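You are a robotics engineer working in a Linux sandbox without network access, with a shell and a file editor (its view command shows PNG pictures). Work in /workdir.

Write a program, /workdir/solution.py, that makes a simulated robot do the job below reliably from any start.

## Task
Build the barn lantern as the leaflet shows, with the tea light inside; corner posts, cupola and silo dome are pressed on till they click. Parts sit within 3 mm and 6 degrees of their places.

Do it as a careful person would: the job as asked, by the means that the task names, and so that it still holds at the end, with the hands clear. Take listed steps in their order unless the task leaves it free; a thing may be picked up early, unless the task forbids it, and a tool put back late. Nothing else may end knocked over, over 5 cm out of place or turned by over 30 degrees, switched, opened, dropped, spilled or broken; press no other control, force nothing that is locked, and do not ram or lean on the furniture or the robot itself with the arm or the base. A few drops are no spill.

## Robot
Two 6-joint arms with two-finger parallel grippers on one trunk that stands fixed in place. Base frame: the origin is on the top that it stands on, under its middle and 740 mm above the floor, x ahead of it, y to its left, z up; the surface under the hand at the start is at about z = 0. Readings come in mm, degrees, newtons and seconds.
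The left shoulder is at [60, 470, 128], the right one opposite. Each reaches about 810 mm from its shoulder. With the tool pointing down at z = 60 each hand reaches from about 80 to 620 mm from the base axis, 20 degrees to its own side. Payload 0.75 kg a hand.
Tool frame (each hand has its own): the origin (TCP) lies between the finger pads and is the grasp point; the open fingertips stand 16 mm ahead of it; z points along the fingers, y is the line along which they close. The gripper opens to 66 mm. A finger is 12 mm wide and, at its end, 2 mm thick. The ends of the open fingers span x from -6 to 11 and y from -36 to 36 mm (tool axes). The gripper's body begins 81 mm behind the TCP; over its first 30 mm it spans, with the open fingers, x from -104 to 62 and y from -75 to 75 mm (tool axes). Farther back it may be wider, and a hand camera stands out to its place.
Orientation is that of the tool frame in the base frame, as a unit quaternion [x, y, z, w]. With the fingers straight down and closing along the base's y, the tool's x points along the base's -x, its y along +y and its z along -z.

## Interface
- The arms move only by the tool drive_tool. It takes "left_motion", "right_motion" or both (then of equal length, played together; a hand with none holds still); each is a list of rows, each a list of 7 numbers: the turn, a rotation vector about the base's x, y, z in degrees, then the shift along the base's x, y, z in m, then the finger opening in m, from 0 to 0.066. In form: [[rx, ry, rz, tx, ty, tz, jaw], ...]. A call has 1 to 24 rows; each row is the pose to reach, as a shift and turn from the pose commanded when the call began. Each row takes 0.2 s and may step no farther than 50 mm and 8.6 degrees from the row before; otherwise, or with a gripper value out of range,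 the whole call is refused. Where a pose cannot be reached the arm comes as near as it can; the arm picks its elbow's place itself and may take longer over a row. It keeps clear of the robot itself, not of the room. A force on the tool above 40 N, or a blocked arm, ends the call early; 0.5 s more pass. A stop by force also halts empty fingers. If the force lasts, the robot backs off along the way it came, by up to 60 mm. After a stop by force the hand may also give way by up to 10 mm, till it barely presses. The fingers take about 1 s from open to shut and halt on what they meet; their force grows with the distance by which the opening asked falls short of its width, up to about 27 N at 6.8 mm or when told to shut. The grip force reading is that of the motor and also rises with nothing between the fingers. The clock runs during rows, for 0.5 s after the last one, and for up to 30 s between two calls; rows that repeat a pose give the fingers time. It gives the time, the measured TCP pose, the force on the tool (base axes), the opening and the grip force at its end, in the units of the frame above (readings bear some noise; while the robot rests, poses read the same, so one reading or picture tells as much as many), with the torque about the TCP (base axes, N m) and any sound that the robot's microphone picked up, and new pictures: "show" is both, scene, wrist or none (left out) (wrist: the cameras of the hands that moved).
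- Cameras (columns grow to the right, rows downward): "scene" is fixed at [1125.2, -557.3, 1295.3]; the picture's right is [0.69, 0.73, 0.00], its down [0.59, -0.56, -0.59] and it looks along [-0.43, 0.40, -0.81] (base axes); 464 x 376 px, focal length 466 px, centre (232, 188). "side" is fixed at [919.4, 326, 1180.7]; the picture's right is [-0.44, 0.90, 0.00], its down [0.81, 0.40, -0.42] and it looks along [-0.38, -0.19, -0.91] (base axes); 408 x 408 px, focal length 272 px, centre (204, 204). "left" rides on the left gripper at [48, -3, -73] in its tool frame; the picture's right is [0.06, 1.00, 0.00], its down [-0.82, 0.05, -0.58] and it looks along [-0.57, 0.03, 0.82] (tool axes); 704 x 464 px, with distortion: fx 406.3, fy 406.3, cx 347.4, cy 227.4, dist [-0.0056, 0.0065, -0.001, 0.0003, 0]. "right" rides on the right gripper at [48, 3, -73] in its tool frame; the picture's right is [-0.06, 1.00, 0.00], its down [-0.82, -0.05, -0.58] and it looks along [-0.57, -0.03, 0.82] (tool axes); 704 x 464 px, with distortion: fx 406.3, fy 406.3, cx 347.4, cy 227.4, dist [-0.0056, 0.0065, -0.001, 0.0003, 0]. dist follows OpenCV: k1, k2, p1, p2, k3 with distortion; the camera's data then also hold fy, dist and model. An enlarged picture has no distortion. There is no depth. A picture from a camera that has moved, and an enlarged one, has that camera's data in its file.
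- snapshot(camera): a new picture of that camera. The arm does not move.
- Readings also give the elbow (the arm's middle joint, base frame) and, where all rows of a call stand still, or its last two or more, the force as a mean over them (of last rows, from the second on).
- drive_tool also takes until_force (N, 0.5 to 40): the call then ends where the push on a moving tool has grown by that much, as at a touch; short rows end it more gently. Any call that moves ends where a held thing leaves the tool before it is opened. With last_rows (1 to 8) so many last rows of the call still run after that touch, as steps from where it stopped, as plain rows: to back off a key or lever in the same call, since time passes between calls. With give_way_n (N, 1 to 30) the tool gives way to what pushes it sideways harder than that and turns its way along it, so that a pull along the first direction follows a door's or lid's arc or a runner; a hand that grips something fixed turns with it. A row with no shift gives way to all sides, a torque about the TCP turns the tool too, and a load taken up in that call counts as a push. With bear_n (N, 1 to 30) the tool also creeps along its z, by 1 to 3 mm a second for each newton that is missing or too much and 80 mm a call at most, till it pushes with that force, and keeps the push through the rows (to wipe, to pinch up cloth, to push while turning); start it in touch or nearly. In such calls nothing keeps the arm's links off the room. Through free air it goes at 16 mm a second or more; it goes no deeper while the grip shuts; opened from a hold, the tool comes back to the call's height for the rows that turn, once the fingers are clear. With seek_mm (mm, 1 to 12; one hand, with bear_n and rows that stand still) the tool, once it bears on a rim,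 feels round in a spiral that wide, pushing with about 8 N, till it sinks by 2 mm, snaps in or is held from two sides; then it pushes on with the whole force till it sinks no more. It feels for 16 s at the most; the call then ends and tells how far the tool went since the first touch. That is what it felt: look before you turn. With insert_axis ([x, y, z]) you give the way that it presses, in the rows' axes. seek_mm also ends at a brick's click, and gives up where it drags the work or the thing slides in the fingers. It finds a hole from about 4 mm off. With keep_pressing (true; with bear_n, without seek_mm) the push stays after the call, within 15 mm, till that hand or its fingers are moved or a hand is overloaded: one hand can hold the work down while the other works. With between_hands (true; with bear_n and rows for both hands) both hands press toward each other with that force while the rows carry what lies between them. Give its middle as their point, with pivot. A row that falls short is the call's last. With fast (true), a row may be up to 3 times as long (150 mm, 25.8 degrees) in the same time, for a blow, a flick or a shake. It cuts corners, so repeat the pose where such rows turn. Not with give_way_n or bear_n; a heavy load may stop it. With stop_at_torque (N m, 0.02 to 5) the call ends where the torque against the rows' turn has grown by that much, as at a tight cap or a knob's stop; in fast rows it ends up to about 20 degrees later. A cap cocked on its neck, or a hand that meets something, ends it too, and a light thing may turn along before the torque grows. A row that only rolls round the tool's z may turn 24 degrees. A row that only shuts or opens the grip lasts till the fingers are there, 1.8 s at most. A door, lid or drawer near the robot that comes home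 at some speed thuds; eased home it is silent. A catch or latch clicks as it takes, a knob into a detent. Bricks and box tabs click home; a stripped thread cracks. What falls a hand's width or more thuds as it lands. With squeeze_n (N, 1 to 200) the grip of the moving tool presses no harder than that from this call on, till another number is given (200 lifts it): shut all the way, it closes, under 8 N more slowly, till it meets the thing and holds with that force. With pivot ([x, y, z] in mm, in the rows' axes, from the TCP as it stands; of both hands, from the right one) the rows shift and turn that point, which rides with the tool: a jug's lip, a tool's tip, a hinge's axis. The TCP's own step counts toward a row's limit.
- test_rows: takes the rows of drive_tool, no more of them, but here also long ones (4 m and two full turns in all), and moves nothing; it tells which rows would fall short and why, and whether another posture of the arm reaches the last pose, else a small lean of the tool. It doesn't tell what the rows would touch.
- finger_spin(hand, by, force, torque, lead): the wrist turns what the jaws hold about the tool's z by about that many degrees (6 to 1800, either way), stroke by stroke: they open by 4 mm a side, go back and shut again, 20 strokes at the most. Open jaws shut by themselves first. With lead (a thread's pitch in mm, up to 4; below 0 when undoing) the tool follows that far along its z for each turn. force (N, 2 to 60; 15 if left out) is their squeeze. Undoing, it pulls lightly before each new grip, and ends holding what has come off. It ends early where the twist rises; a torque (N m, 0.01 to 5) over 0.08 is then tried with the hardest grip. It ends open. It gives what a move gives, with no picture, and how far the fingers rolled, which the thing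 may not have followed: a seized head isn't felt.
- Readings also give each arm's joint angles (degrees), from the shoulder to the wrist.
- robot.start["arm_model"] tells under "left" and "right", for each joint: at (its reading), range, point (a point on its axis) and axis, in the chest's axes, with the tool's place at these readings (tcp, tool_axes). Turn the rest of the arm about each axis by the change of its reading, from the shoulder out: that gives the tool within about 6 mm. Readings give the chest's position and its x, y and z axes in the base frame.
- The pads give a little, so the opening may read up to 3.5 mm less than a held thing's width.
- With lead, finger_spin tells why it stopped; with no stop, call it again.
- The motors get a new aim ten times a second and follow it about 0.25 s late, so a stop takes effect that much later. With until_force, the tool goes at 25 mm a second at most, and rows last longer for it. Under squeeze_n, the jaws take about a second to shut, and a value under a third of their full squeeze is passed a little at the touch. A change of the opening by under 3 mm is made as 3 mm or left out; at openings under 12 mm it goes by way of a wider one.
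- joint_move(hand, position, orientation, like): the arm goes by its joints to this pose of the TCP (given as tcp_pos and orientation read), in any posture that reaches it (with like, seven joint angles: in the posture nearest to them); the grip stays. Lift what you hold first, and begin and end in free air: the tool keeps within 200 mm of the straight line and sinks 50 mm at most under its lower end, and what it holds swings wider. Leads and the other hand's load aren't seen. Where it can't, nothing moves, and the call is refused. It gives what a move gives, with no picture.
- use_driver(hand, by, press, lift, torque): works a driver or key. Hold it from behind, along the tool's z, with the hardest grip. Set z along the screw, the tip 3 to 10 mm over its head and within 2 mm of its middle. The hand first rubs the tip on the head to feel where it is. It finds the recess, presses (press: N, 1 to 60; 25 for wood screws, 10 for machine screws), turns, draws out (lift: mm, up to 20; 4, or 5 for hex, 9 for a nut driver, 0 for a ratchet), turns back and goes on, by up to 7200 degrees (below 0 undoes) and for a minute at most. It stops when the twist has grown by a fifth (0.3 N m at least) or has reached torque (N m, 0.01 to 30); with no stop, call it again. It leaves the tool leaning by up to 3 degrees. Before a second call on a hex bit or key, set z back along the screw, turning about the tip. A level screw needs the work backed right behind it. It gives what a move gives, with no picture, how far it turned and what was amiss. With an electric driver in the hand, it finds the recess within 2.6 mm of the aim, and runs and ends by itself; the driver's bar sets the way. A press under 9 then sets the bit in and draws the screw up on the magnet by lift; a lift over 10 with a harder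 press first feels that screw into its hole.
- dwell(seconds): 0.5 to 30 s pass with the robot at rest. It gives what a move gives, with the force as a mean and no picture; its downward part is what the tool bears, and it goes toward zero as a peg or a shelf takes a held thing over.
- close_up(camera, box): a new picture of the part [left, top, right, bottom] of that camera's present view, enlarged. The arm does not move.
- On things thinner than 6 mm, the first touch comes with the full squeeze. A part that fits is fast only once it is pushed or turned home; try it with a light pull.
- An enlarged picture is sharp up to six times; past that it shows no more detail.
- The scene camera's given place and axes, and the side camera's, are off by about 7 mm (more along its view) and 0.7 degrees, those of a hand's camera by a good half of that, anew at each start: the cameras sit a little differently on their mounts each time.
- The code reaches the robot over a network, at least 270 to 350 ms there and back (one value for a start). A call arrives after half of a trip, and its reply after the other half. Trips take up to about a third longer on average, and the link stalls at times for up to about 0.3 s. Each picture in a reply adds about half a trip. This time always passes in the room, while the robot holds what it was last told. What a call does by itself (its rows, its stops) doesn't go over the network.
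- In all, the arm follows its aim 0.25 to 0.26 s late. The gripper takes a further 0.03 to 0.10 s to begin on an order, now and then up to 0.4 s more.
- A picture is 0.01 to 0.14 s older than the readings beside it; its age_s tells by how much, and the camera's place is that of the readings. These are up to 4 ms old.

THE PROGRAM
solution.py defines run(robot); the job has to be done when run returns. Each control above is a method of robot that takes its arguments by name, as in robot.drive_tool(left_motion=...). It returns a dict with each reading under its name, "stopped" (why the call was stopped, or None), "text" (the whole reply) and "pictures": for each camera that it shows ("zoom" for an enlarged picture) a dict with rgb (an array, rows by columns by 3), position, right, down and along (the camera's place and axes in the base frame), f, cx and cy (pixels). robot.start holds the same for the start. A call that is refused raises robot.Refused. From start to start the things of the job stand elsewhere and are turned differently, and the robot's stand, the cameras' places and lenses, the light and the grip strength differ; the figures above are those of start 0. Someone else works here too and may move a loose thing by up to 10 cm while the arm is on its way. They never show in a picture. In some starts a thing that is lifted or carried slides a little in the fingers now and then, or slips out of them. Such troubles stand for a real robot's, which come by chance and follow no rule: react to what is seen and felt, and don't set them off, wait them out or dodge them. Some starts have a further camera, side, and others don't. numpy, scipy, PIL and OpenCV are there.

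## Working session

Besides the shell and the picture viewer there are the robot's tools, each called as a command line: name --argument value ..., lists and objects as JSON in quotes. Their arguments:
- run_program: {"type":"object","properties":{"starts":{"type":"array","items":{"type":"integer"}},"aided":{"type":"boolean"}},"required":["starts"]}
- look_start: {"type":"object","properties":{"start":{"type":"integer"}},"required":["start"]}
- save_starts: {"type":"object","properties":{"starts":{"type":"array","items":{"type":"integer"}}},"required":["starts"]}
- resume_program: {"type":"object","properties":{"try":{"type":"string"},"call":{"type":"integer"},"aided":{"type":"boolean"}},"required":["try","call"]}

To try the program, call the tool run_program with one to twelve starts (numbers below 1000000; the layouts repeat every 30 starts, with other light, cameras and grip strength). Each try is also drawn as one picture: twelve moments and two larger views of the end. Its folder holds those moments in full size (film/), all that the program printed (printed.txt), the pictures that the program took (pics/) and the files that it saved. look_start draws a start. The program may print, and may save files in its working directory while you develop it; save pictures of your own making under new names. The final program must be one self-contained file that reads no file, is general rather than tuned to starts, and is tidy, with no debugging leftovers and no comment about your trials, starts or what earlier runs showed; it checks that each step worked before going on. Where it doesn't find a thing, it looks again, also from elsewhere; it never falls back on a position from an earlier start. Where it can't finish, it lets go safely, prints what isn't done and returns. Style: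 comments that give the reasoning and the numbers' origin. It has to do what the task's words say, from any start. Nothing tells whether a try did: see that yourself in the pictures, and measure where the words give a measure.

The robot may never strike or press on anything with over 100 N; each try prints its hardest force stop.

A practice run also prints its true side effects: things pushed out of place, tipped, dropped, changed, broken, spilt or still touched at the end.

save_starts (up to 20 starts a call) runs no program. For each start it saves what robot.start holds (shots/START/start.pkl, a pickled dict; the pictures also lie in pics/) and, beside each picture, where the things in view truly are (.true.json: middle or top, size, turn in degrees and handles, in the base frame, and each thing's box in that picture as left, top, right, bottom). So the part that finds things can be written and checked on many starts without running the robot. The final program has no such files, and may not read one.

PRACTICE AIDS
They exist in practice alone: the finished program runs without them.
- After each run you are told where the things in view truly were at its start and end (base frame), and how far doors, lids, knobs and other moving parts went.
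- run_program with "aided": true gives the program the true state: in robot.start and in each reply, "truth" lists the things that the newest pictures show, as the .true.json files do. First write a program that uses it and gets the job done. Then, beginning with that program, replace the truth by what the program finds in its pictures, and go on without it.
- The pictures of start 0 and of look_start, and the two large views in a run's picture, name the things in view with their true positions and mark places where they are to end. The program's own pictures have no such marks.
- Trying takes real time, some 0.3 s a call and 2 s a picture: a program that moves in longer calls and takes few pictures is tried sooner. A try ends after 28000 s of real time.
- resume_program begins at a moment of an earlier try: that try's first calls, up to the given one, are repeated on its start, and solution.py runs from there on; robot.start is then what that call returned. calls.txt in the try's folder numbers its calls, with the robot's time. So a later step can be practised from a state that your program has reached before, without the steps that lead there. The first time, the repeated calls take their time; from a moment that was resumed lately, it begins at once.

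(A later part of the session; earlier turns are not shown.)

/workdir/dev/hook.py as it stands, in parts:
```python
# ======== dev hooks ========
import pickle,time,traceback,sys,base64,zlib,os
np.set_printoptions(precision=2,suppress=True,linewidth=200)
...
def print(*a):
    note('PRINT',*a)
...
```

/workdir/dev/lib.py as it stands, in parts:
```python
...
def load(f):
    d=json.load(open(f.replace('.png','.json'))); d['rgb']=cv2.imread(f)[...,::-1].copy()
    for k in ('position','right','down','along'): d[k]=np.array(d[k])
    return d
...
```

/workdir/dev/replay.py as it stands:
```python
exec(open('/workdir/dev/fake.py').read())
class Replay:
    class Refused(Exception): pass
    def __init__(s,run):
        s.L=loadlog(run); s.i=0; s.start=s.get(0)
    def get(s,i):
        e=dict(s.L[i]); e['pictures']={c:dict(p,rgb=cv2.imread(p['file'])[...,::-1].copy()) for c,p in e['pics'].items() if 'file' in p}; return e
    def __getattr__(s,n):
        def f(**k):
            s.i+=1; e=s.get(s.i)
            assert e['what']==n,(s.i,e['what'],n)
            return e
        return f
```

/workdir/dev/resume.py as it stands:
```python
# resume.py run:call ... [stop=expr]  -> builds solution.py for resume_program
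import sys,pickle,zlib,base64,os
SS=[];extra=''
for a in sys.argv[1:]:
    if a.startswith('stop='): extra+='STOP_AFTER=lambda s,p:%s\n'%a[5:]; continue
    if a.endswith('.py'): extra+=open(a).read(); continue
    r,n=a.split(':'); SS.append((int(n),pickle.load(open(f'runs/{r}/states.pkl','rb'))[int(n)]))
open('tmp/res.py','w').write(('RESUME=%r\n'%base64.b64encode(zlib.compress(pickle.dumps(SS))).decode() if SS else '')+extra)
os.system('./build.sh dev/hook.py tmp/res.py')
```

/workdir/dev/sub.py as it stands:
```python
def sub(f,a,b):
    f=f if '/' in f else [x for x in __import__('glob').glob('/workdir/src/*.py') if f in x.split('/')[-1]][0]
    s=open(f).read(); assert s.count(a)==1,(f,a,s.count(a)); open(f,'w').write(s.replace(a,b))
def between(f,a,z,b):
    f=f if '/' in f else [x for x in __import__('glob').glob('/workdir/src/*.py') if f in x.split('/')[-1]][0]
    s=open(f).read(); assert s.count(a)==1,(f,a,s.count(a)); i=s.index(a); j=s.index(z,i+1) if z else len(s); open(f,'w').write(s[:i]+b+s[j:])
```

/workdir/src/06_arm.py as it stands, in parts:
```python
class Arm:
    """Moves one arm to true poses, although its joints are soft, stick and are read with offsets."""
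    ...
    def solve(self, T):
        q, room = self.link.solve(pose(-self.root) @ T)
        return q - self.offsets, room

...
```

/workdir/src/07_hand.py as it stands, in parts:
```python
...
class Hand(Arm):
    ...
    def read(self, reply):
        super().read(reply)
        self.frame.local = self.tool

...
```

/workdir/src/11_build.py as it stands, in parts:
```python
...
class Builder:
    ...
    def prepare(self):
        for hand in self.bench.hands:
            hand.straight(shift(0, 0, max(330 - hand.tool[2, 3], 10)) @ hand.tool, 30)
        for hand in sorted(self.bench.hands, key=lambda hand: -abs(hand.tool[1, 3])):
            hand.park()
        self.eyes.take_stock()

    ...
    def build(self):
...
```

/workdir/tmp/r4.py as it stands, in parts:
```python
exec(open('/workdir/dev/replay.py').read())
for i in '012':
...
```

run_program --starts '[0,1,2]' --aided true

```text
start 0: the program ran to its end; ended at 1812 s after 1129 calls; force stops 1, the hardest at 40 N; side effects: bl vane is still touched; picture: runs/016_start0/film.png
truly, at the start (base frame, mm): barn yard base middle [508.0, -4.0, 7.0], turned -146.0 degrees; led tea light middle [560.0, -379.0, 27.0], turned 129.0 degrees; barn side wall middle [524.0, -236.0, 40.0], turned 102.0 degrees; barn side wall middle [556.0, 210.0, 40.0], turned 85.0 degrees; barn door wall middle [510.0, -368.0, 60.0], turned 102.0 degrees; barn rear wall middle [527.0, 339.0, 60.0], turned 85.0 degrees; barn roof middle [408.0, -307.0, 43.0], turned 15.0 degrees; fish weather vane middle [267.0, 270.0, 15.0], turned 72.0 degrees; barn silo middle [482.0, 319.0, 58.0], turned -81.0 degrees; picket fence middle [481.0, 211.0, 28.0], turned 85.0 degrees; barn corner post middle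 [625.0, -379.0, 45.0], turned 102.0 degrees; barn corner post middle [639.0, 364.0, 45.0], turned 85.0 degrees; barn corner post middle [614.0, -325.0, 45.0], turned 102.0 degrees; barn corner post middle [635.0, 309.0, 45.0], turned 85.0 degrees; barn cupola middle [363.0, 321.0, 14.0], turned 133.0 degrees; silo dome middle [652.0, 208.0, 20.0], turned -89.0 degrees
truly, at the end (base frame, mm): barn yard base middle [382.0, 25.0, 7.0], turned 83.0 degrees; led tea light middle [379.0, -2.0, 24.0], turned -119.0 degrees; barn side wall middle [374.0, -45.0, 47.0], turned 173.0 degrees; barn side wall middle [383.0, 38.0, 47.0], turned -7.0 degrees; barn door wall middle [424.0, -9.0, 67.0], turned -97.0 degrees; barn rear wall middle [332.0, 2.0, 66.0], turned 83.0 degrees; barn roof middle [376.0, -3.0, 107.0], turned 83.0 degrees; fish weather vane middle [376.0, -2.0, 173.0], turned 84.0 degrees; barn silo middle [482.0, 319.0, 58.0], turned -81.0 degrees; picket fence middle [481.0, 211.0, 28.0], turned 85.0 degrees; barn corner post middle [419.0, -50.0, 42.0], turned 83.0 degrees; barn corner post middle [328.0, -39.0, 42.0], turned -7.0 degrees; barn corner post middle [429.0, 33.0, 42.0], turned -7.0 degrees; barn cupola middle [376.0, -3.0, 152.0], turned 108.0 degrees; silo dome middle [651.0, 208.0, 20.0], turned -89.0 degrees; barn lantern leaflet middle [197.0, -2.0, 133.0], turned 82.0 degrees
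EXC RuntimeError('still holding')
cpu 157 wall 2428 done 11

start 1: the program ran to its end; ended at 1638 s after 1010 calls; force stops 0; side effects: none; picture: runs/016_start1/film.png
truly, at the start (base frame, mm): barn yard base middle [533.0, -11.0, 7.0], turned 94.0 degrees; led tea light middle [685.0, -313.0, 23.0], turned -44.0 degrees; barn side wall middle [561.0, -219.0, 40.0], turned 91.0 degrees; barn side wall middle [548.0, 195.0, 40.0], turned 93.0 degrees; barn door wall middle [523.0, -346.0, 60.0], turned 91.0 degrees; barn rear wall middle [501.0, 319.0, 60.0], turned 93.0 degrees; barn roof middle [448.0, -241.0, 43.0], turned 91.0 degrees; fish weather vane middle [368.0, 97.0, 15.0], turned 151.0 degrees; barn silo middle [446.0, 293.0, 58.0], turned -18.0 degrees; picket fence middle [473.0, 186.0, 28.0], turned 93.0 degrees; barn corner post middle [634.0, -377.0, 45.0], turned 91.0 degrees; barn corner post middle [609.0, 358.0, 45.0], turned 93.0 degrees; barn corner post middle [633.0, -322.0, 45.0], turned 91.0 degrees; barn corner post middle [612.0, 303.0, 45.0], turned 93.0 degrees; barn cupola middle [344.0, 289.0, 14.0], turned -73.0 degrees; silo dome middle [667.0, 149.0, 18.0], turned -118.0 degrees
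truly, at the end (base frame, mm): barn yard base middle [424.0, -20.0, 7.0], turned 96.0 degrees; led tea light middle [428.0, -47.0, 24.0], turned 46.0 degrees; barn side wall middle [431.0, -89.0, 47.0], turned 5.0 degrees; barn side wall middle [423.0, -6.0, 47.0], turned -174.0 degrees; barn door wall middle [473.0, -42.0, 67.0], turned -84.0 degrees; barn rear wall middle [381.0, -52.0, 67.0], turned -84.0 degrees; barn roof middle [428.0, -47.0, 107.0], turned -84.0 degrees; fish weather vane middle [362.0, 102.0, 15.0], turned 165.0 degrees; barn silo middle [446.0, 293.0, 58.0], turned -18.0 degrees; picket fence middle [473.0, 186.0, 28.0], turned 93.0 degrees; barn corner post middle [385.0, -94.0, 42.0], turned 96.0 degrees; barn corner post middle [477.0, -85.0, 42.0], turned -174.0 degrees; barn corner post middle [468.0, -1.0, 42.0], turned 6.0 degrees; barn cupola middle [428.0, -47.0, 152.0], turned 49.0 degrees; silo dome middle [667.0, 149.0, 18.0], turned -118.0 degrees; barn lantern parts board middle [527.0, -284.0, 10.0], turned 91.0 degrees
EXC Setback('the vane is no longer where it was')
cpu 164 wall 2148 done 11

start 2: the program ran to its end; ended at 1746 s after 1113 calls; force stops 0; side effects: bl vane is still touched; picture: runs/016_start2/film.png
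truly, at the start (base frame, mm): barn yard base middle [467.0, 89.0, 7.0], turned -103.0 degrees; led tea light middle [541.0, -277.0, 27.0], turned -129.0 degrees; barn side wall middle [517.0, -151.0, 40.0], turned 90.0 degrees; barn side wall middle [558.0, 292.0, 40.0], turned 83.0 degrees; barn door wall middle [477.0, -278.0, 60.0], turned 90.0 degrees; barn rear wall middle [533.0, 423.0, 60.0], turned 83.0 degrees; barn roof middle [406.0, -135.0, 43.0], turned -31.0 degrees; fish weather vane middle [413.0, 272.0, 23.0], turned 158.0 degrees; barn silo middle [586.0, 447.0, 58.0], turned 169.0 degrees; picket fence middle [483.0, 296.0, 28.0], turned 83.0 degrees; barn corner post middle [587.0, -311.0, 45.0], turned 90.0 degrees; barn corner post middle [646.0, 443.0, 45.0], turned 83.0 degrees; barn corner post middle [587.0, -256.0, 45.0], turned 90.0 degrees; barn corner post middle [640.0, 388.0, 45.0], turned 83.0 degrees; barn cupola middle [364.0, 324.0, 14.0], turned 173.0 degrees; silo dome middle [659.0, 319.0, 20.0], turned -125.0 degrees
truly, at the end (base frame, mm): barn yard base middle [401.0, 59.0, 7.0], turned 82.0 degrees; led tea light middle [397.0, 32.0, 24.0], turned -92.0 degrees; barn side wall middle [391.0, -10.0, 47.0], turned -8.0 degrees; barn side wall middle [403.0, 73.0, 47.0], turned -8.0 degrees; barn door wall middle [442.0, 24.0, 67.0], turned -98.0 degrees; barn rear wall middle [351.0, 37.0, 67.0], turned 82.0 degrees; barn roof middle [398.0, 30.0, 108.0], turned 82.0 degrees; fish weather vane middle [406.0, 45.0, 176.0], turned 86.0 degrees; barn silo middle [585.0, 447.0, 58.0], turned 169.0 degrees; picket fence middle [481.0, 297.0, 28.0], turned 83.0 degrees; barn corner post middle [345.0, -4.0, 42.0], turned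 -98.0 degrees; barn corner post middle [357.0, 79.0, 42.0], turned -98.0 degrees; barn corner post middle [437.0, -17.0, 42.0], turned 82.0 degrees; barn cupola middle [398.0, 28.0, 153.0], turned 161.0 degrees; silo dome middle [657.0, 319.0, 20.0], turned -126.0 degrees; barn lantern leaflet middle [197.0, 56.0, 133.0], turned 84.0 degrees
EXC RuntimeError('still holding')
cpu 135 wall 2356 done 11
```

```bash
cd /workdir && for i in 2; do cut -c1-520 runs/016_start$i/notes.txt | grep -v stock | head -70; done
```

```text
  83  161.1   locate roof 0.93 [ 406. -136.   43.] err [-0.5 -0.8 -0.3] tilt 0/0
  83  161.1   locate silo 0.90 [587. 446.  58.] err [ 1.4 -1.  -0.5] tilt 1/0
  83  161.1   locate vane 0.93 [414. 270.  24.] err [ 0.7 -1.8  0.8] tilt 0/0
  83  161.1   locate tea light 0.94 [ 540. -278.   27.] err [-0.7 -0.7 -0.2] tilt 0/0
  83  161.1   locate dome 0.77 [659. 318.  19.] err [ 0.1 -1.2 -1.4] tilt 11/0
  83  161.1   locate cupola 0.89 [365. 322.  15.] err [ 0.8 -1.6  1.2] tilt 77/77
  89  199.7   gauge dome agree 0.88 swell 0.62 chg [ 0.5  0.2  0.9  3.4 10.9  1.2] err [ 0.5 -1.  -0.5] tilt 0/0
  89  199.7 STEP tea light 1
  95  236.2   base at [468.  88.   7.] -103 chg [-0.   0.7  0.  -0.  -0.  -0.1] err [ 1.2 -1.1  0.2] tilt 0/0
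 110  258.7   picked base gap 47.90 off [-0.5  0.1 -0.1 -0.  -0.1 -0.1]
 123  287.8   base at [404.  60.   7.] 82 chg [-0.4  3.4 -0.5 -0.2  0.5  5.8] err [ 1.3 -1.1  0.2] tilt 0/0
 130  305.9   gauge tea light agree 0.95 swell 1.08 chg [ 0.  -0.6 -0.2 -0.   0.  -1.5] err [-0.7 -1.3 -0.4] tilt 0/0
 130  305.9 CARRY tea light right cost 1.45 slant 10 from [ 540. -278.   27.] to [401.  32.  25.] 
 146  334.1   picked tea light gap 35.00 off [ 1.3 -0.9 -0.4  0.   0.3 -0.3]
 157  353.6   gauge tea light agree 0.92 swell 0.03 chg [ 0.3  1.2 -0.9 -0.2 -0.9  0.3] err [ 1.4 -0.8  0.6] tilt 1/1 seat [-0.5 -3.8 23.8  0.6  0.8  0. ] base [0.8 0.2 0.1]
 170  368.3   gauge tea light agree 0.88 swell -0.01 chg [ 0.3  0.1  0.4 -0.2 -0.6  1.3] err [ 1.3 -0.8  0. ] tilt 1/0 seat [-1.   1.   5.2  0.7  0.7  0. ] base [-1.1  0.1 -0.1]
 175  374.9   lower False (-1.0 1.0 5.2) (-0.9 0.8 2.5) (-0.7 0.1 2.5) (-0.8 0.5 -0.7 p2 f8) (-0.8 0.4 -0.5 p2 f1) (0.3 -0.3 -0.8 p4 f9)
 182  380.0   gauge tea light agree 0.94 swell 0.04 chg [-0.7  0.1  0.3 -0.9  0.9 -0. ] err [ 0.7 -0.8  0.3] tilt 1/0 seat [ 0.5  0.  -0.5  0.6  0.8  0. ] base [-0.5  0.6 -0.1]
 182  380.0 DONE tea light [0.93 1.03] [ 0.5  0.  -0.5  0.6  0.8  0. ]
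 182  380.0 STEP post 4
 191  407.3   gauge post agree 0.92 swell 0.20 chg [-0.5  1.3  0.   0.3  0.3  0. ] err [ 1.5 -1.1 -0.5] tilt 0/0
 191  407.3 CARRY post left cost 0.16 slant 10 from [647. 442.  45.] to [360.  79.  42.] 
 207  429.9   picked post gap 13.30 off [-1.2 -0.3 -1.2 -0.2 -0.   0. ]
 217  452.3   gauge post agree 0.97 swell 0.14 chg [-0.1  0.3  0.9  0.7  0.2  0.3] err [ 1.8 -1.1  0.3] tilt 1/1 seat [ 0.6  0.7 22.2 -0.2 -0.8 -0.4] base [-0.6 -0.1  0. ]
 233  470.2   gauge post agree 0.97 swell 0.06 chg [-0.2  0.3 -0.1 -0.5  0.2  0. ] err [ 0.6 -1.2  0.2] tilt 0/0 seat [-0.2 -0.5 11.2 -0.2  0.3  0.2] base [0.1 0.3 0.1]
 240  478.9   lower False (-0.2 -0.5 11.2) (-2.2 0.4 11.5) (-0.4 -0.1 7.3 p2 f1) (-0.6 -0.3 5.9 p2 f4) (-0.4 -0.3 4.3 p2 f2) (-0.5 -0.1 1.8 p2 f4) (-0.8 -0.7 1.6 p2 f3) (-0.7 -0.7 1.5 p4 f7)
 244  483.0 TEXT heard: snap
 251  490.7   lower False (-0.7 -0.7 1.5) (-0.4 -0.5 1.7) (-0.3 -0.3 1.7 p2 f5) (-0.4 -0.4 1.6 p4 f8) (-0.5 -0.5 0.5 p7 f12) (-0.6 -0.4 0.4 p7 f14) (-0.6 -0.4 0.4 p10 f10) (-0.6 -0.4 0.4 p14 f11) (-0.6 -0.6 0.5 p18 f15) (-0.1 -0.5 -1.3 p23 f25) (-0.5 -0.2 -2.1 p23 f20) (-0.5 -0.1 -10.1 p23 f24)
 258  495.8   gauge post agree 0.72 swell 0.37 chg [-0.1  0.7  0.5 -0.1  0.1  0.4] err [ 1.5 -1.  -9.5] tilt 0/0 seat [ 0.   0.  -9.6  0.   0.1  0.4] base [ 0.  -0.2 -0.1]
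 258  495.8 DONE post [9.61 0.46] [ 0.   0.  -9.6  0.   0.1  0.4]
 258  495.8 STEP post 3
 268  522.2   gauge post agree 0.93 swell 0.22 chg [ 0.1  1.  -0.  -0.1  0.2 -0.8] err [ 0.9 -0.9 -0.5] tilt 0/0
 268  522.2 CARRY post left cost 0.16 slant 10 from [641. 387.  44.] to [451.  66.  42.] 
 281  544.4   picked post gap 13.30 off [-1.   0.2 -0.4  0.  -0.3  0.1]
 289  558.2   gauge post agree 0.94 swell 0.13 chg [ 0.  -0.4  0.5 -0.4  0.1  0.3] err [ 1.5 -0.7 -0.2] tilt 1/1 seat [-1.3 -1.4 20.7 -0.3 -0.4 -0.4] base [ 0.7  0.2 -0. ]
 305  576.2   gauge post agree 0.95 swell 0.14 chg [-1.5 -0.8 -0.2  0.3  0.4  1.1] err [ 0.9 -2.3  0.6] tilt 0/1 seat [-1.9 -0.1 11.6 -0.3  0.1 -1. ] base [-0.5  0.3 -0. ]
 314  587.0   lower False (-1.9 -0.1 11.6) (0.5 -0.6 10.5) (-0.7 -0.6 8.3) (-0.4 0.3 6.5) (-0.3 0.5 5.0) (-0.7 0.1 4.1) (-0.8 -0.3 1.9) (-1.0 -0.5 1.8) (-0.6 -0.1 1.7 p2 f2) (-0.6 -0.1 1.7 p4 f6)
 321  594.5 TEXT heard: snap
 324  597.8   lower False (-0.6 -0.1 1.7) (-0.8 -0.4 1.6) (-0.9 -0.6 1.6 p2 f11) (-1.0 -0.5 1.6 p4 f7) (-1.0 -0.5 1.6 p7 f9) (-0.9 -0.4 1.5 p10 f9) (-0.6 -0.4 1.5 p14 f15) (-1.1 -0.2 0.6 p18 f16) (-1.3 -0.3 0.5 p18 f21) (-1.6 -0.2 0.4 p23 f23) (5.8 3.0 -25.9 p29 f14)
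 331  602.7   gauge post agree 0.58 swell 0.04 chg [ 1.  -4.6  0.6 -6.4 -0.4  0.5] err [  1.   -1.8 -25.9] tilt 4/0 seat [ -3.1   0.2 -25.9   0.3   4.1   0.5] base [ 2.2  0.5 -0.2]
 331  602.7 DONE post [25.97  4.17] [ -3.1   0.2 -25.9   0.3   4.1   0.5]
 331  602.7 STEP post 2
 338  618.9   gauge post agree 0.95 swell 0.10 chg [ 0.3 -0.5  0.2 -0.1 -0.4 -0.1] err [-0.6 -1.4 -0.2] tilt 0/0
 338  618.9 CARRY post right cost 0.16 slant 10 from [ 586. -257.   45.] to [438. -15.  42.] 
 356  647.5   picked post gap 13.30 off [-0.3 -0.2  2.7  0.4 -0.2 -0.1]
 360  654.5   gauge post agree 0.95 swell 0.04 chg [-0.2  0.1 -1.7 -0.  -0.1  0. ] err [-0.3 -1.1  0.4] tilt 0/0 seat [ 3.7  2.5 25.4  0.  -0.2  0.4] base [-0.6  0.5  0. ]
 376  672.3   gauge post agree 0.00 swell 0.00 chg [ 0.  0.  0. -0. -0. -0.] err [-0.2 -2.6 -0.1] tilt 0/0 seat [-0.8  0.9 11.9  0.2  0.2  0. ] base [0. 0. 0.]
 383  681.1   lower False (-0.8 0.9 11.9) (-0.9 1.0 8.4) (-0.7 0.3 5.0) (-0.0 -0.4 2.6) (-0.3 0.1 1.4) (-0.2 0.2 1.6) (-0.1 -0.4 1.6 p2 f1) (-0.1 -0.4 1.5 p4 f3)
 390  688.9 TEXT heard: snap
 394  693.1   lower False (-0.1 -0.4 1.5) (0.3 -0.3 1.6) (0.6 -0.1 1.4 p2 f2) (0.4 -0.3 1.4 p4 f5) (1.0 -0.8 1.3 p7 f12) (0.7 -0.5 1.2 p10 f10) (0.6 -0.3 1.2 p14 f14) (0.2 -0.5 0.1 p18 f16) (-0.1 -0.4 -0.4 p18 f20) (-0.3 -0.0 -2.4 p23 f20) (-0.5 -0.7 -2.5 p23 f17) (-7.5 1.7 -29.4 p29 f15)
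 401  699.1   gauge post agree 0.40 swell -0.21 chg [ 0.4  6.9 -4.2  6.4 -1.9  8.4] err [ -0.8  -1.4 -32.2] tilt 4/0 seat [  2.1   1.4 -32.2   0.2  -3.7   8.3] base [-1.5  0.3  0.1]
 401  699.1 DONE post [32.26  9.1 ] [  2.1   1.4 -32.2   0.2  -3.7   8.3]
 401  699.1 STEP post 1
 408  713.0   gauge post agree 0.96 swell 0.11 chg [ 0.1 -0.5  0.1 -0.   0.1  0. ] err [-0.7 -1.3 -0.3] tilt 0/0
 408  713.0 CARRY post right cost 0.00 slant 0 from [ 586. -312.   45.] to [346.  -4.  42.] 
 427  741.2   picked post gap 13.30 off [-0.1  0.   0.6  0.1  0.1 -0.1]
 432  754.4   gauge post agree 0.91 swell -0.03 chg [ 0.8 -0.1  1.4 -0.1  0.2  0.2] err [-0.3 -0.8  0. ] tilt 1/1 seat [ 1.6 -0.8 26.9 -0.1 -0.7  0.1] base [ 0.5  0.4 -0.1]
 444  767.5   gauge post agree 0.00 swell 0.00 chg [-0.  0. -0. -0.  0. -0.] err [-0.2 -1.2 -0. ] tilt 0/0 seat [ 0.8  0.2 11.9  0.1 -0.2 -0.1] base [0. 0. 0.]
 450  775.1   lower False (0.8 0.2 11.9) (-0.0 0.4 6.2) (-0.5 0.4 2.5) (0.0 0.1 1.1) (0.0 0.1 1.1) (0.5 0.0 0.9 p2 f12) (0.3 0.1 1.0 p4 f2)
 456  781.4 TEXT heard: snap
 459  784.5   lower False (0.3 0.1 1.0) (0.5 -0.2 0.9) (0.8 -0.1 0.9 p2 f9) (0.6 -0.3 1.0 p4 f2) (0.6 -0.2 0.9 p7 f4) (0.2 -0.1 0.8 p10 f10) (-0.4 -0.3 -0.2 p14 f18) (-0.3 -0.3 -0.2 p14 f20) (-0.3 -0.1 -0.2 p18 f17) (-2.1 2.3 -18.4 p23 f16)
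 466  789.5   gauge post agree 0.46 swell -0.08 chg [ 1.9  0.5 -2.   1.3 -1.   1. ] err [ -0.8  -0.4 -21.7] tilt 0/0 seat [  0.4   0.3 -21.8  -0.4  -0.1   0.9] base [-0.7  0.2  0.3]
 466  789.5 DONE post [21.76  0.98] [  0.4   0.3 -21.8  -0.4  -0.1   0.9]
 466  789.5 STEP side wall 2
 474  806.3   gauge side wall agree 0.98 swell 0.10 chg [ 0.4 -0.   0.3  0.1 -0.6 -0. ] err [-0.4 -1.1 -0.1] tilt 0/0
 474  806.3 CARRY side wall right cost 0.37 slant 15 from [ 517. -152.   40.] to [391. -10.  46.] 
 484  824.3   picked side wall gap 3.00 off [-1.  -0.5  0.1  0.1 -0.1  0.1]
 489  833.2   gauge side wall agree 0.93 swell -0.01 chg [-2.8  0.3 -0.1  0.1 -1.9 -0.5] err [ 4.4 -2.  -0.7] tilt 2/1 seat [-5.2 -2.  78.1 -0.   2.1  0.6] base [ 0.6  0.1 -0.1]
 505  850.5   gauge side wall agree 0.00 swell 0.00 chg [ 0.  0.  0.  0. -0.  0.] err [ 3.5 -2.6 -0.7] tilt 0/3 seat [-0.3 -0.9 68.  -0.2  0.1 -0. ] base [0. 0. 0.]
 509  855.9   lower False (-0.3 -0.9 68.0) (-0.6 -1.6 67.8) (0.1 1.3 62.3 p2 f-4) (-0.8 -0.6 62.2 p2 f6) (-0.7 -0.9 62.2 p4 f6)
```

```bash
cd /workdir
for i in 2; do cut -c1-330 runs/016_start$i/notes.txt | grep -v stock | tail -n +71 | cut -c1-4,12- | sed 's/  */ /g; s/\[ /[/g; s/ base \[.*//; s/\.\([] ]\)/\1/g'; done
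```

```text
 517 gauge side wall agree 0.98 swell 0.15 chg [2.3 0.2 -1.1 -0.7 2.7 0.3] err [0.2 -1.6 -0.3] tilt 3/3 seat [5.2 -1.3 77.5 -0.5 -2.7 -0.4]
 529 gauge side wall agree 0.99 swell 0.04 chg [-0.8 0.4 -0.2 0.2 0 -0.1] err [1.7 -1.3 1.2] tilt 0/1 seat [-0.5 -2.1 69.8 0 0.1 0.1]
 545 lower False (-0.5 -2.1 69.8) (-0.4 -0.4 69.1) (-0.4 -0.6 67.8) (-0.9 -1.2 67.7) (-0.2 -1.2 62.9 p2 f4) (0.6 -0.7 59.3 p2 f4) (0.1 -0.7 55.3 p2 f4) (0.1 -0.8 47.4 p2 f3) (0.2 -1.2 41.1 p2 f3) (0.3 -1.1 34.5 p2 f3) (0.2 -1.8 31.2 p2 f3) (0.1 -1.6 25.6 p2 f2) (0.1 -1.3 18.7 p2 f2) (-0.9 -1.7 17.5 p2 f2) (-0.4 -1.4 12.
 552 gauge side wall agree 0.89 swell 0.11 chg [0.1 -0.4 -3.2 0 0 -0.2] err [0.7 -1.7 -0.5] tilt 0/0 seat [-0.6 0.4 0.2 0.1 -0.1 -0.1]
 552 DONE side wall [0.79 0.19] [-0.6 0.4 0.2 0.1 -0.1 -0.1]
 552 STEP side wall 1
 560 gauge side wall agree 0.98 swell 0.09 chg [0.1 0.2 -0.2 -0.1 0.1 0 ] err [0.6 -1 -0.4] tilt 0/0
 560 CARRY side wall left cost 0.00 slant 0 from [559 291 40] to [403 72 46] 
 579 picked side wall gap 3.00 off [-0.9 0.4 -0.8 -0.1 -0.2 0.1]
 584 gauge side wall agree 0.98 swell -0.02 chg [-1.3 -0.3 1 0 1.7 0.1] err [0.7 -1 -1.4] tilt 1/1 seat [0.9 -1.6 76.3 -0.3 1.2 0.2]
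 600 gauge side wall agree 0.00 swell 0.00 chg [0 0 0 -0 -0 0] err [0.3 -1.6 -1.1] tilt 0/2 seat [0.9 0.1 66.6 -0 -0.3 0 ]
 617 lower False (0.9 0.1 66.6) (1.0 -0.1 63.9) (0.4 0.4 62.1) (-0.1 -0.4 56.0) (-0.0 -0.7 53.4) (-0.2 -0.5 47.5) (0.0 -0.6 41.6) (-0.1 -0.8 38.0) (-0.4 -0.1 31.9) (0.2 -0.9 25.3) (0.4 -1.2 18.4) (0.7 -0.5 12.3) (0.4 -0.2 9.0) (0.3 0.1 5.8) (0.3 0.1 5.7) (0.3 0.1 5.6 p2 f9) (0.5 -0.1 5.0 p4 f11) (0.5 -0.3 5.0 p4 f3)
 629 gauge side wall agree 0.97 swell 0.07 chg [0.5 0.1 5.2 0.5 -0.1 -0 ] err [1 -0.6 -0.8] tilt 1/0 seat [0.4 -0.5 71.9 -0.5 -0.1 0.1]
 634 gauge side wall agree 0.96 swell 0.02 chg [-0.7 0.1 0.1 0.1 -0.1 -0.1] err [0.6 -0.9 -0.2] tilt 0/0 seat [0.6 -0 67.4 -0.2 -0.1 -0.1]
 648 lower False (0.6 -0.0 67.4) (0.3 0.6 65.0) (-1.1 1.8 65.1) (2.0 -0.9 59.6 p2 f3) (0.8 -0.5 54.6 p2 f4) (0.3 0.1 46.7 p2 f3) (-0.1 0.6 39.9 p2 f2) (0.9 -0.4 30.0 p2 f0) (0.9 -0.3 19.8 p2 f3) (1.0 -0.5 12.5 p2 f2) (1.0 0.2 6.2 p2 f4) (1.2 -0.3 1.2 p2 f-1) (1.2 0.4 -0.1 p2 f9) (1.2 0.4 -0.1 p2 f8) (0.8 0.7 -0.1 p4 f11
 655 gauge side wall agree 0.92 swell 0.13 chg [1 -0.1 -0.3 -0.5 0.2 -0 ] err [1.3 -1.3 -1.1] tilt 1/0 seat [-0 0.5 -0.4 0.6 0 0 ]
 655 DONE side wall [0.42 0.65] [-0 0.5 -0.4 0.6 0 0 ]
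 655 STEP rear wall 2
 664 gauge door wall agree 0.98 swell 0.12 chg [-0.1 -0.3 0.1 -0.1 0.2 -0 ] err [-0.8 -1 -0.2] tilt 0/0
 664 CARRY door wall right cost 1.22 slant 20 from [476 -279 60] to [443 24 66] 
 682 picked door wall gap 3.00 off [0.2 0.4 1.2 -0 0.1 0 ]
 687 gauge door wall agree 0.96 swell 0.01 chg [0.4 -0.5 -1.5 0.4 -1.5 0 ] err [-0.1 -2.4 -1.1] tilt 2/0 seat [-2.5 -0.1 80.6 0.3 1.7 0.1]
 697 gauge door wall agree 0.00 swell 0.00 chg [-0 0 -0 -0 0 0] err [-0.7 -1.9 -1.5] tilt 0/2 seat [0.5 0.5 67.1 0.1 -0.1 -0 ]
 716 lower False (0.5 0.5 67.1) (0.2 0.0 66.2) (0.3 0.0 66.1) (-0.2 0.1 64.0 p2 f1) (-1.8 0.7 59.7 p2 f3) (-2.2 0.1 54.4 p2 f3) (-2.0 0.1 44.0 p2 f4) (-1.7 -0.1 36.1 p2 f4) (-2.6 -0.1 27.1 p2 f2) (-2.2 -0.0 18.3 p2 f2) (-1.9 -0.4 11.7 p2 f2) (-1.9 -0.3 7.0 p2 f2) (-1.9 -0.2 6.1 p2 f2) (-2.0 -0.2 4.8 p2 f3) (-1.8 -0.4 4.
 723 gauge door wall agree 0.96 swell -0.01 chg [-0.7 1.6 -1.1 0.3 1.2 0.9] err [-1.2 -0.7 1.1] tilt 1/0 seat [0.3 2.1 1.8 1.2 -0.2 0.6]
 723 DONE door wall [2.05 1.38] [0.3 2.1 1.8 1.2 -0.2 0.6]
 723 STEP rear wall 1
 732 gauge rear wall agree 0.90 swell -0.00 chg [-1.7 1.2 0.1 0.3 0.2 -0.4] err [0.9 -1.5 -0 ] tilt 0/0
 732 CARRY rear wall left cost 0.04 slant 5 from [533 422 60] to [352 37 66] 
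 751 picked rear wall gap 3.00 off [-0.5 -2 1.3 0.2 0.1 -0.2]
 756 gauge rear wall agree 0.94 swell 0.00 chg [0.8 1.8 -0.1 -0.5 0.4 -0.2] err [1.2 0.2 1.3] tilt 1/1 seat [1.7 -1.1 75 -0.4 -0.5 0.1]
 772 gauge rear wall agree 0.00 swell 0.00 chg [-0 0 0 0 0 0] err [0.9 0 1.6] tilt 0/1 seat [-0.2 0.5 68.3 0.1 0.1 0 ]
 790 lower False (-0.2 0.5 68.3) (1.6 0.1 65.8) (0.1 0.5 63.8) (-0.2 0.6 63.0) (-0.5 0.4 63.0) (0.6 0.1 59.5 p2 f2) (0.4 0.1 58.3 p2 f5) (0.6 0.9 53.9 p2 f4) (0.8 1.2 46.5 p2 f4) (0.8 1.0 38.2 p2 f4) (0.5 0.2 33.4 p2 f3) (0.2 -0.1 29.4 p2 f5) (0.1 -0.7 21.7 p2 f4) (-0.1 -0.4 15.2 p2 f3) (0.3 0.5 10.1 p2 f1) (-0.4 -0.5 5
 797 gauge rear wall agree 0.94 swell -0.03 chg [-0.2 -1 -2 0 1 0.1] err [0.5 -2.2 -1.4] tilt 1/0 seat [-1.2 0.5 -0.7 0.8 0.3 0 ]
 797 DONE rear wall [1.19 0.83] [-1.2 0.5 -0.7 0.8 0.3 0 ]
 797 STEP roof 1
 806 gauge roof agree 0.92 swell 0.04 chg [-0 -0.1 -0.6 0.2 0.2 -0.1] err [0.5 -0.9 -0.8] tilt 0/0
 806 CARRY roof right cost 0.65 slant 20 from [406 -136 42] to [398 30 108] 
 818 picked roof gap 22.80 off [-0.5 0.4 -0.3 -0.1 0.3 0.2]
 828 gauge roof agree 0.93 swell 0.07 chg [-0.1 -0.9 -0.7 0.1 -0.2 -0.1] err [0.7 -0.6 -0.1] tilt 0/0 seat [0.8 -2.9 26.4 -0.1 -0.1 0.5]
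 843 gauge roof agree 0.98 swell 0.01 chg [-0.8 -0.7 -0.6 0 0.4 -0.1] err [0.9 -0.3 1.4] tilt 0/0 seat [1.6 -1.5 14.9 -0.2 0.3 -0.2]
 851 lower False (1.6 -1.5 14.9) (0.4 -0.7 11.9) (0.4 -0.6 9.1) (0.4 -0.4 5.6) (-0.0 -0.3 2.0) (0.2 -0.5 0.9) (0.5 -0.9 0.8) (0.6 -0.8 0.8 p2 f0) (0.8 -1.2 0.7 p4 f6)
 858 gauge roof agree 0.83 swell -0.07 chg [-0.5 -0.3 -2.9 -0.5 0.2 -0.5] err [0.9 -1.4 0.9] tilt 0/0 seat [-0.5 -1.1 0.4 -0 0.4 -0.4]
 858 DONE roof [1.21 0.6 ] [-0.5 -1.1 0.4 -0 0.4 -0.4]
 858 STEP cupola 1
 865 gauge cupola agree 0.90 swell 0.08 chg [0.2 0.4 -0.6 -0.3 -0.1 0.5] err [1 -1.2 0.6] tilt 77/77
 865 CARRY cupola left cost 3.27 slant 40 from [365 323 15] to [399 31 153] 
 882 picked cupola gap 26.60 off [-0.1 -1 -0.6 0.3 -0 0 ]
 895 gauge cupola agree 0.94 swell -0.19 chg [1.4 0.8 -0.9 0 0.5 -1.3] err [1.3 -0.9 0.6] tilt 1/2 seat [0.5 3.2 20.7 0.3 1.6 0 ]
 910 gauge cupola agree 0.91 swell 0.10 chg [0.1 -0.1 0 0.6 -0.5 0.4] err [0.4 -0.6 0.5] tilt 0/0 seat [-2.2 0.6 10.9 0.2 -0.3 -0 ]
 915 lower False (-2.2 0.6 10.9) (0.8 -0.0 10.0) (1.1 -0.9 8.2) (0.8 -1.0 8.4) (0.8 -1.0 8.4 p2 f2) (0.9 0.2 8.5 p4 f4)
 926 gauge cupola agree 0.94 swell -0.22 chg [-0.1 0.1 -0 -0.7 0.7 -0.5] err [1.4 -0.7 -0.2] tilt 0/0 seat [2.6 -1.5 23 0.3 0.5 0 ]
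 937 gauge cupola agree 0.91 swell 0.11 chg [-0.2 -0.1 0.1 -0.1 -0.5 -0.3] err [0.7 -0.6 0.2] tilt 0/0 seat [-0.9 1.2 8.7 0.2 -0.7 -0 ]
 944 lower False (-0.9 1.2 8.7) (-0.6 -0.2 7.6) (-0.5 -0.2 7.8) (-0.8 0.1 7.1 p2 f1) (-1.1 0.1 6.7 p2 f2) (0.1 0.9 3.9 p4 f3) (-0.8 0.3 2.1 p4 f8) (-0.9 -0.1 2.1 p4 f6)
 950 TEXT heard: snap
 955 lower False (-0.9 -0.1 2.1) (-1.0 -0.7 2.0) (-1.1 -0.9 2.0 p2 f5) (-1.3 -1.0 1.9 p4 f7) (-1.5 -1.0 1.8 p7 f10) (-1.4 -0.1 1.6 p10 f11) (-1.2 0.7 0.6 p14 f14) (-1.1 0.7 0.6 p14 f16) (-1.2 0.5 0.5 p18 f22) (-1.5 1.8 -1.3 p23 f21) (-1.1 1.6 -2.3 p23 f27) (-1.6 4.6 -15.2 p23 f19)
 962 gauge cupola agree 0.24 swell 0.60 chg [0.2 0.8 -1 -1.8 11.1 1.3] err [-1.2 0.1 -16.5] tilt 13/0 seat [-1.2 6.9 -16.2 11.9 4.4 0.5]
 962 DONE cupola [16.92 12.7 ] [-1.2 6.9 -16.2 11.9 4.4 0.5]
 962 STEP vane 1
 971 gauge vane agree 0.85 swell -0.28 chg [-1.3 1.6 -0.3 -0.8 0.5 -1 ] err [1.3 -1.2 0.5] tilt 1/0
 971 CARRY vane left cost 1.52 slant 20 from [412 272 24] to [400 33 156] 
 987 picked vane gap 3.00 off [1.1 0.5 0.3 0.4 0.1 -0.2]
 998 gauge vane agree 0.84 swell 0.06 chg [-0.2 -1 0.9 -0.7 0.3 0.4] err [1.4 -0.7 0.7] tilt 12/12 seat [0.3 -9.3 22.7 0.8 0.6 -0.1]
1010 gauge vane agree 0.83 swell 0.20 chg [0.2 -0.5 0.8 -1.7 0.2 0.9] err [0.5 -1 -0.9] tilt 11/13 seat [-0.2 -3 13.9 3.3 1.1 -0.6]
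1013 lower False (-0.2 -3.0 13.9) (1.0 -3.7 14.2) (1.2 -3.2 14.0 p2 f10) (1.0 -3.3 14.1 p4 f9)
1023 gauge vane agree 0.85 swell 0.00 chg [-0 0.4 -0.8 1.8 -0.2 -0.8] err [1.6 -1.3 0.3] tilt 17/17 seat [5.1 -7.9 22.6 -3.2 2 0.4]
1036 gauge vane agree 0.72 swell -0.21 chg [1.5 -0.6 -0.3 0.3 1.2 -0.2] err [0.7 0.4 -0.4] tilt 14/15 seat [1.8 -4.3 13.2 -1 1.7 0 ]
1040 lower False (1.8 -4.3 13.2) (0.9 -1.6 12.9) (0.8 -1.5 12.9) (1.3 -1.5 12.7 p2 f6) (1.3 -1.7 12.5 p4 f4)
1050 gauge vane agree 0.85 swell -0.27 chg [-1.5 0.4 0.1 -0.2 -0.9 0.2] err [1.2 -0.7 0.5] tilt 15/15 seat [5.4 -3.1 25 -0.8 0.9 0.4]
1055 gauge vane agree 0.79 swell -0.14 chg [-0.4 -0.5 0.2 0.9 0.1 -0.5] err [0.5 -1.4 0.4] tilt 15/15 seat [3.4 -3.9 16.4 -0.9 0.6 0.1]
1058 lower False (3.4 -3.9 16.4) (3.7 -3.4 16.3) (3.2 -2.5 16.5 p2 f6) (2.8 -3.3 16.0 p4 f3)
1068 gauge vane agree 0.83 swell -0.27 chg [0 0.6 0.3 -1.1 -0.3 0.4] err [0.4 -1.6 0 ] tilt 14/14 seat [7.5 -5.4 20.7 0.4 3.2 0.3]
1084 gauge vane agree 0.83 swell 0.19 chg [0.4 -0.5 0.4 -1.6 0.2 0.7] err [0.8 -0.7 -0.7] tilt 16/17 seat [3.8 -1.8 14.9 2.9 1 0 ]
1087 lower False (3.8 -1.8 14.9) (4.7 -4.0 13.9) (4.4 -4.1 13.9 p2 f1) (4.0 -3.5 14.0 p4 f2)
1097 gauge vane agree 0.85 swell -0.31 chg [-0.3 0.5 -0.8 1.6 -0.2 -0.7] err [1.1 -1.4 0.8] tilt 20/20 seat [12.1 -4.8 24.9 -2.8 4.7 0.6]
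1107 gauge vane agree 0.80 swell -0.22 chg [0.2 -0.6 0.2 1 0.3 -0.4] err [0.8 -0.6 0 ] tilt 22/22 seat [5.4 -4 14.7 -0.9 1.1 0 ]
1112 lower False (5.4 -4.0 14.7) (3.3 -2.9 14.4) (3.9 -0.8 13.5) (4.7 -0.5 13.5) (4.1 -1.3 13.5 p2 f6) (3.9 -1.5 13.3 p4 f6)
1113 PRINT Setback: the vane doesn't go into its seat.
1113 EXC run:try: _run(R) run:builder.build() build:self.recover() recover:raise RuntimeError("still holding") RuntimeError('still holding')
```

```bash
cd /workdir && cat > n.sh <<'EOF'
#!/bin/bash
# n.sh run [from-call] [to-call] [width]
awk -v a=${2:-0} -v b=${3:-99999} '$1>=a && $1<=b' runs/$1/notes.txt | grep -v ' stock ' | cut -c1-5,12- | sed 's/  */ /g; s/\[ /[/g; s/ base \[.*//; s/\.\([] ]\)/\1/g; s/ \]/]/g; s/-0\([] ]\)/0\1/g; s/\([ (\[-]\)0\./\1./g' | cut -c1-${4:-260}
EOF
chmod +x n.sh; for i in 0 1; do a=$(grep 'STEP cupola' runs/016_start$i/notes.txt | head -1 | cut -c1-4); ./n.sh 016_start$i $a | head -32; echo; done; grep -h -A1 'heard' runs/016_start[01]/notes.txt | grep -o 'heard.*\|p[0-9]* f[0-9]*)$' | tr '\n' ' '
```

```text
 887 gauge roof agree .93 swell -.03 chg [.2 -.5 .4 .3 .1 .2] err [-.3 -2.2 .7] tilt 0/0 seat [-.2 -1 .2 -.1 -.2 0]
 887 DONE roof [1.07 .21] [-.2 -1 .2 -.1 -.2 0]
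 887 STEP cupola 1
 894 gauge cupola agree .93 swell -.21 chg [.3 .6 -.9 2.3 -2.1 .3] err [-.8 -1.7 .4] tilt 78/78
 894 CARRY cupola left cost 2.57 slant 80 from [362 319 14] to [230 350 15] DETOUR
 910 picked cupola gap 26.70 off [-.6 0 -1.1 .3 .1 .3]
 914 gauge cupola agree .93 swell -.04 chg [.1 .1 .5 .2 .6 .8] err [-1.1 -1.9 -.2] tilt 78/78 seat [-20.9 .2 4.2 .6 .4 0]
 925 gauge cupola agree .00 swell .00 chg [0 0 0 0 0 0] err [-1.7 -1.5 -.7] tilt 78/78 seat [-11 .3 3.8 .1 -.2 0]
 934 lower False (-11.0 .3 3.8) (-10.3 .6 3.5) (-8.9 .4 3.2) (-7.5 -.4 2.2) (-5.9 -.4 2.1) (-4.4 .2 2.3) (-2.8 .2 1.9) (-1.0 .4 .9) (.9 .1 .8) (1.4 .2 1.0)
 941 gauge cupola agree .96 swell -.03 chg [0 -.5 -.2 -.9 1.3 -.3] err [-1.4 -2.5 -.4] tilt 79/79 seat [.9 -.1 .5 0 .9 0]
 949 gauge cupola agree .94 swell -.04 chg [-.3 .2 0 .1 -.1 0] err [-1.7 -2.3 -.4] tilt 79/79
 949 CARRY cupola left cost 2.63 slant 40 from [230 350 14] to [380 -6 152] 
 959 picked cupola gap 26.70 off [-.2 .1 0 -.3 0 .1]
 971 gauge cupola agree .95 swell .01 chg [.1 0 .1 -.8 0 -.9] err [-1.3 -2.1 -.5] tilt 0/0 seat [-.4 -2.7 22.8 -.2 -.2 0]
 982 gauge cupola agree .96 swell -.09 chg [-.5 -.4 .1 -.8 -.3 -.5] err [-1.7 -2.4 -.2] tilt 0/0 seat [-1.4 -1.3 11.7 -.6 .3 0]
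 991 lower False (-1.4 -1.3 11.7) (-.8 -.9 9.9) (.2 .1 8.3) (.1 .1 7.5) (-.5 .3 7.0) (-.2 .0 3.2) (-.4 .3 2.2) (-2.1 .4 1.7) (-1.6 -.1 1.8 p2 f2) (-1.0 .2 2.0 p4 f3)
 996 TEXT heard: snap
1001 lower False (-1.0 .2 2.0) (-1.0 .4 2.1) (-1.2 -.3 2.0 p2 f6) (-1.2 -.4 1.5 p4 f9) (-.7 -.5 1.6 p7 f6) (-1.0 .1 .7 p10 f13) (-1.1 .6 .7 p10 f8) (-.7 .6 .6 p14 f13) (-1.0 .8 .5 p18 f23) (-.5 .6 .1 p23 f23) (3.0 2.7 -19.1 p29 f26)
1008 gauge cupola agree .20 swell .02 chg [-1.1 1 -.9 .7 1.7 10.3] err [-2.4 2.7 -20.4] tilt 4/0 seat [4.9 2.3 -20.3 3.8 -1.2 0]
1008 DONE cupola [20.87 3.95] [4.9 2.3 -20.3 3.8 -1.2 0]
1008 STEP vane 1
1016 gauge vane agree .88 swell -.32 chg [0 .2 .4 .3 -.1 -.1] err [-.8 -2.1 .4] tilt 0/0
1016 CARRY vane left cost .84 slant 20 from [266 268 15] to [377 -1 153] 
1028 picked vane gap 3.00 off [-.4 -.7 .3 .1 -.3 .1]
1040 gauge vane agree .70 swell -.83 chg [-.9 .7 3.8 -.5 2.7 -.7] err [-1.5 -2 1.5] tilt 4/4 seat [2.7 -1.4 36 -.6 -2.2 .9]
1056 gauge vane agree .20 swell .14 chg [1.6 -.1 -1.1 -2.6 -4 -1.3] err [-2.1 -1.1 -6.9] tilt 6/9 seat [1.9 .2 26 -3.2 3 -.1]
1063 lower False (1.9 .2 26.0) (-2.0 -2.9 18.5) (-2.5 -1.5 18.0) (3.4 1.7 17.1) (-.0 -2.3 16.7) (2.0 2.3 15.1 p2 f9) (-.0 -.6 15.3 p2 f10) (2.9 1.8 14.9 p4 f12)
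1066 gauge vane agree .91 swell .33 chg [1.8 0 -6.4 1.4 2.1 2] err [-1.3 -1.9 -.5] tilt 2/6 seat [2.1 .3 32.2 2.8 -2.4 -1.6]
1069 gauge vane agree .92 swell .03 chg [.2 0 -.6 .5 -1.2 .4] err [-.9 -1.1 .3] tilt 3/3 seat [1 3.7 21.9 .2 1.5 -.1]
1085 gauge vane agree .84 swell .40 chg [-.1 .8 -.2 .4 5.9 1.2] err [-2.4 -2 .6] tilt 5/4 seat [3.1 1.1 22.5 .9 -5.7 -.8]
1089 lower False (3.1 1.1 22.5) (4.1 1.2 22.1) (1.9 -1.5 22.8 p2 f11) (3.0 .8 21.8 p4 f11) (1.4 .3 21.9 p4 f11)
1092 gauge vane agree .95 swell .05 chg [.8 -.7 -.5 .5 1.6 -2] err [-1.3 -2.6 .7] tilt 1/1 seat [1.4 2.4 22.3 0 -2.3 2]

 942 gauge roof agree .93 swell -.03 chg [-.2 -.1 -.1 0 .4 -.2] err [9.6 .5 .4] tilt 0/0 seat [1.3 -.9 -.1 .1 -.3 -.2]
 942 DONE roof [1.44 .39] [1.3 -.9 -.1 .1 -.3 -.2]
 942 STEP cupola 1
 949 gauge cupola agree .93 swell .10 chg [-.8 .8 -.7 .2 -3.4 -.5] err [8.8 .5 -.4] tilt 79/79
 949 CARRY cupola left cost 2.90 slant 45 from [353 289 14] to [438 -47 152] 
 958 picked cupola gap 26.60 off [.8 .8 .1 0 0 0]
 971 gauge cupola agree .92 swell .05 chg [-.7 -1 -.7 .5 .3 -.5] err [9.5 0 -.3] tilt 0/0 seat [.9 -1 23.6 0 .3 0]
 983 gauge cupola agree .95 swell -.08 chg [-.7 0 .6 .2 0 -.4] err [9.8 .5 .8] tilt 0/0 seat [-2.2 -.3 11.9 .1 -.1 0]
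 989 lower False (-2.2 -.3 11.9) (-.9 .2 8.4) (-.8 -.8 8.8) (.1 -.2 6.4 p2 f3) (-.3 1.5 .6 p2 f3) (-1.1 .7 .6 p2 f3) (-1.0 .2 .6 p4 f7)
 997 TEXT heard: snap
 997 lower False (-1.0 .2 .6) (-1.0 .1 .6) (-1.0 .1 .6 p2 f8) (-1.3 -.3 .5 p4 f6) (-1.0 -.3 .3 p7 f9) (-.6 .1 .2 p10 f12) (-.5 .3 .1 p14 f18) (-.6 .8 .0 p18 f24) (-.4 -.1 -3.4 p23 f22)
1004 gauge cupola agree .70 swell 1.91 chg [-.4 -1.2 1.4 -2.1 1.2 -1.4] err [9.5 -.3 -1.9] tilt 1/0 seat [-1.4 .1 -2.3 0 1.2 0]
1004 DONE cupola [2.53 1.16] [-1.4 .1 -2.3 0 1.2 0]
1004 STEP vane 1
1005 gauge vane agree .00 swell .00 chg [0 0 0 0 0 0] err [15.6 -5 0] tilt 1/0
1006 locate vane .87 [372 102 15] err [9.8 .5 -.2] tilt 1/0
1006 PRINT Setback: the vane is no longer where it was.
1007 STEP vane 1
1007 gauge vane agree .00 swell .00 chg [0 0 0 0 0 0] err [9.8 .5 -.2] tilt 1/0
1008 locate vane .87 [372 102 15] err [10.1 .4 -.1] tilt 1/0
1008 PRINT Setback: the vane is no longer where it was.
1008 STEP vane 1
1008 gauge vane agree .00 swell .00 chg [0 0 0 0 0 0] err [10.1 .4 -.1] tilt 1/0
1009 locate vane .87 [372 102 15] err [10.1 .4 0] tilt 1/0
1009 PRINT Setback: the vane is no longer where it was.
1009 STEP vane 1
1009 gauge vane agree .00 swell .00 chg [0 0 0 0 0 0] err [10.1 .4 0] tilt 1/0
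1010 locate vane .85 [372 102 15] err [10.1 .4 0] tilt 1/0
1010 PRINT Setback: the vane is no longer where it was.
1010 EXC run:builder.build() build:self.fill_one(seats) fill_one:raise Setback(f"the {plan.part.name} is no longer Setback('the vane is no longer where it was')

heard: snap p29 f28) heard: snap p29 f26) heard: snap p4 f4) heard: snap p23 f28) heard: snap p29 f26) heard: snap p23 f25) heard: snap p23 f22) heard: snap p23 f27) heard: snap p23 f19) heard: snap p23 f22) 
```

```bash
cd /workdir && cat > tmp/r5.py <<'EOF'
exec(open('/workdir/dev/replay.py').read())
r=Replay(sys.argv[1]); B=Builder(r); D=[]
_f=Arm.follow
def f(s,path,push=0.,**k):
    d=dict(h=s.name,q0=s.q.copy(),aim0=s.link.solve(s.aim)[0],goal=path[-1],push=push,n=len(path),learnt=s.learnt.copy(),i=r.i,who=[x.name for x in __import__('traceback').extract_stack()[-4:-1]],load=s.load and s.load.name)
    _f(s,path,push,**k); d.update(q1=s.q.copy(),aim1=s.link.solve(s.aim)[0],way=s.way); D.append(d)
Arm.follow=f
try: B.prepare(); B.build()
except Exception as e: print(repr(e))
pickle.dump(D,open('tmp/fol%s.pkl'%sys.argv[1][-1],'wb'))
EOF
export OMP_NUM_THREADS=1 OPENBLAS_NUM_THREADS=1; (python3 tmp/r5.py runs/016_start0;python3 tmp/r5.py runs/016_start2) & python3 tmp/r5.py runs/016_start1; 
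cat > dev/moves.py <<'EOF'
# prints when things truly moved
import pickle,sys,numpy as np
L=pickle.load(open('runs/%s/log.pkl'%sys.argv[1],'rb')); last={}
for e in L:
    for t in (e.get('truth') or []) if e['pics'] else []:
        if any(a in t['name'] for a in sys.argv[2:]):
            v=np.r_[t['centre'],t['yaw'],t.get('tilt',0)]; n,o=last.get(t['name'],(0,v))
            if np.abs(v-o).max()>1.5: print(t['name'],n,'->',e['n'],o,v); o=v
            last[t['name']]=(e['n'],o)
EOF
python3 dev/moves.py 016_start1 vane base; wait
```

```text
Setback: something keeps the fingers from the base.
Setback: something keeps the fingers from the post.
Setback: the left arm has stopped: stopped in row 1 (left hand): the force on the tool passed its limit at 40 N (the readings are from after the stop); the commanded pose is now the measured one.
RuntimeError('still holding')
Setback: the vane is no longer where it was.
Setback: the vane is no longer where it was.
Setback: the vane is no longer where it was.
Setback: the vane is no longer where it was.
Setback('the vane is no longer where it was')
barn yard base 113 -> 131 [533. -11.   7.  94.   0.] [422. -18.   7.  96.   0.]
fish weather vane 113 -> 131 [368.  97.  15. 151.   0.] [362. 102.  15. 165.   0.]
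barn yard base 691 -> 715 [422. -18.   7.  96.   0.] [424. -18.   7.  96.   0.]
barn yard base 859 -> 879 [424. -18.   7.  96.   0.] [424. -20.   7.  96.   0.]
Setback: the vane doesn't go into its seat.
RuntimeError('still holding')
```

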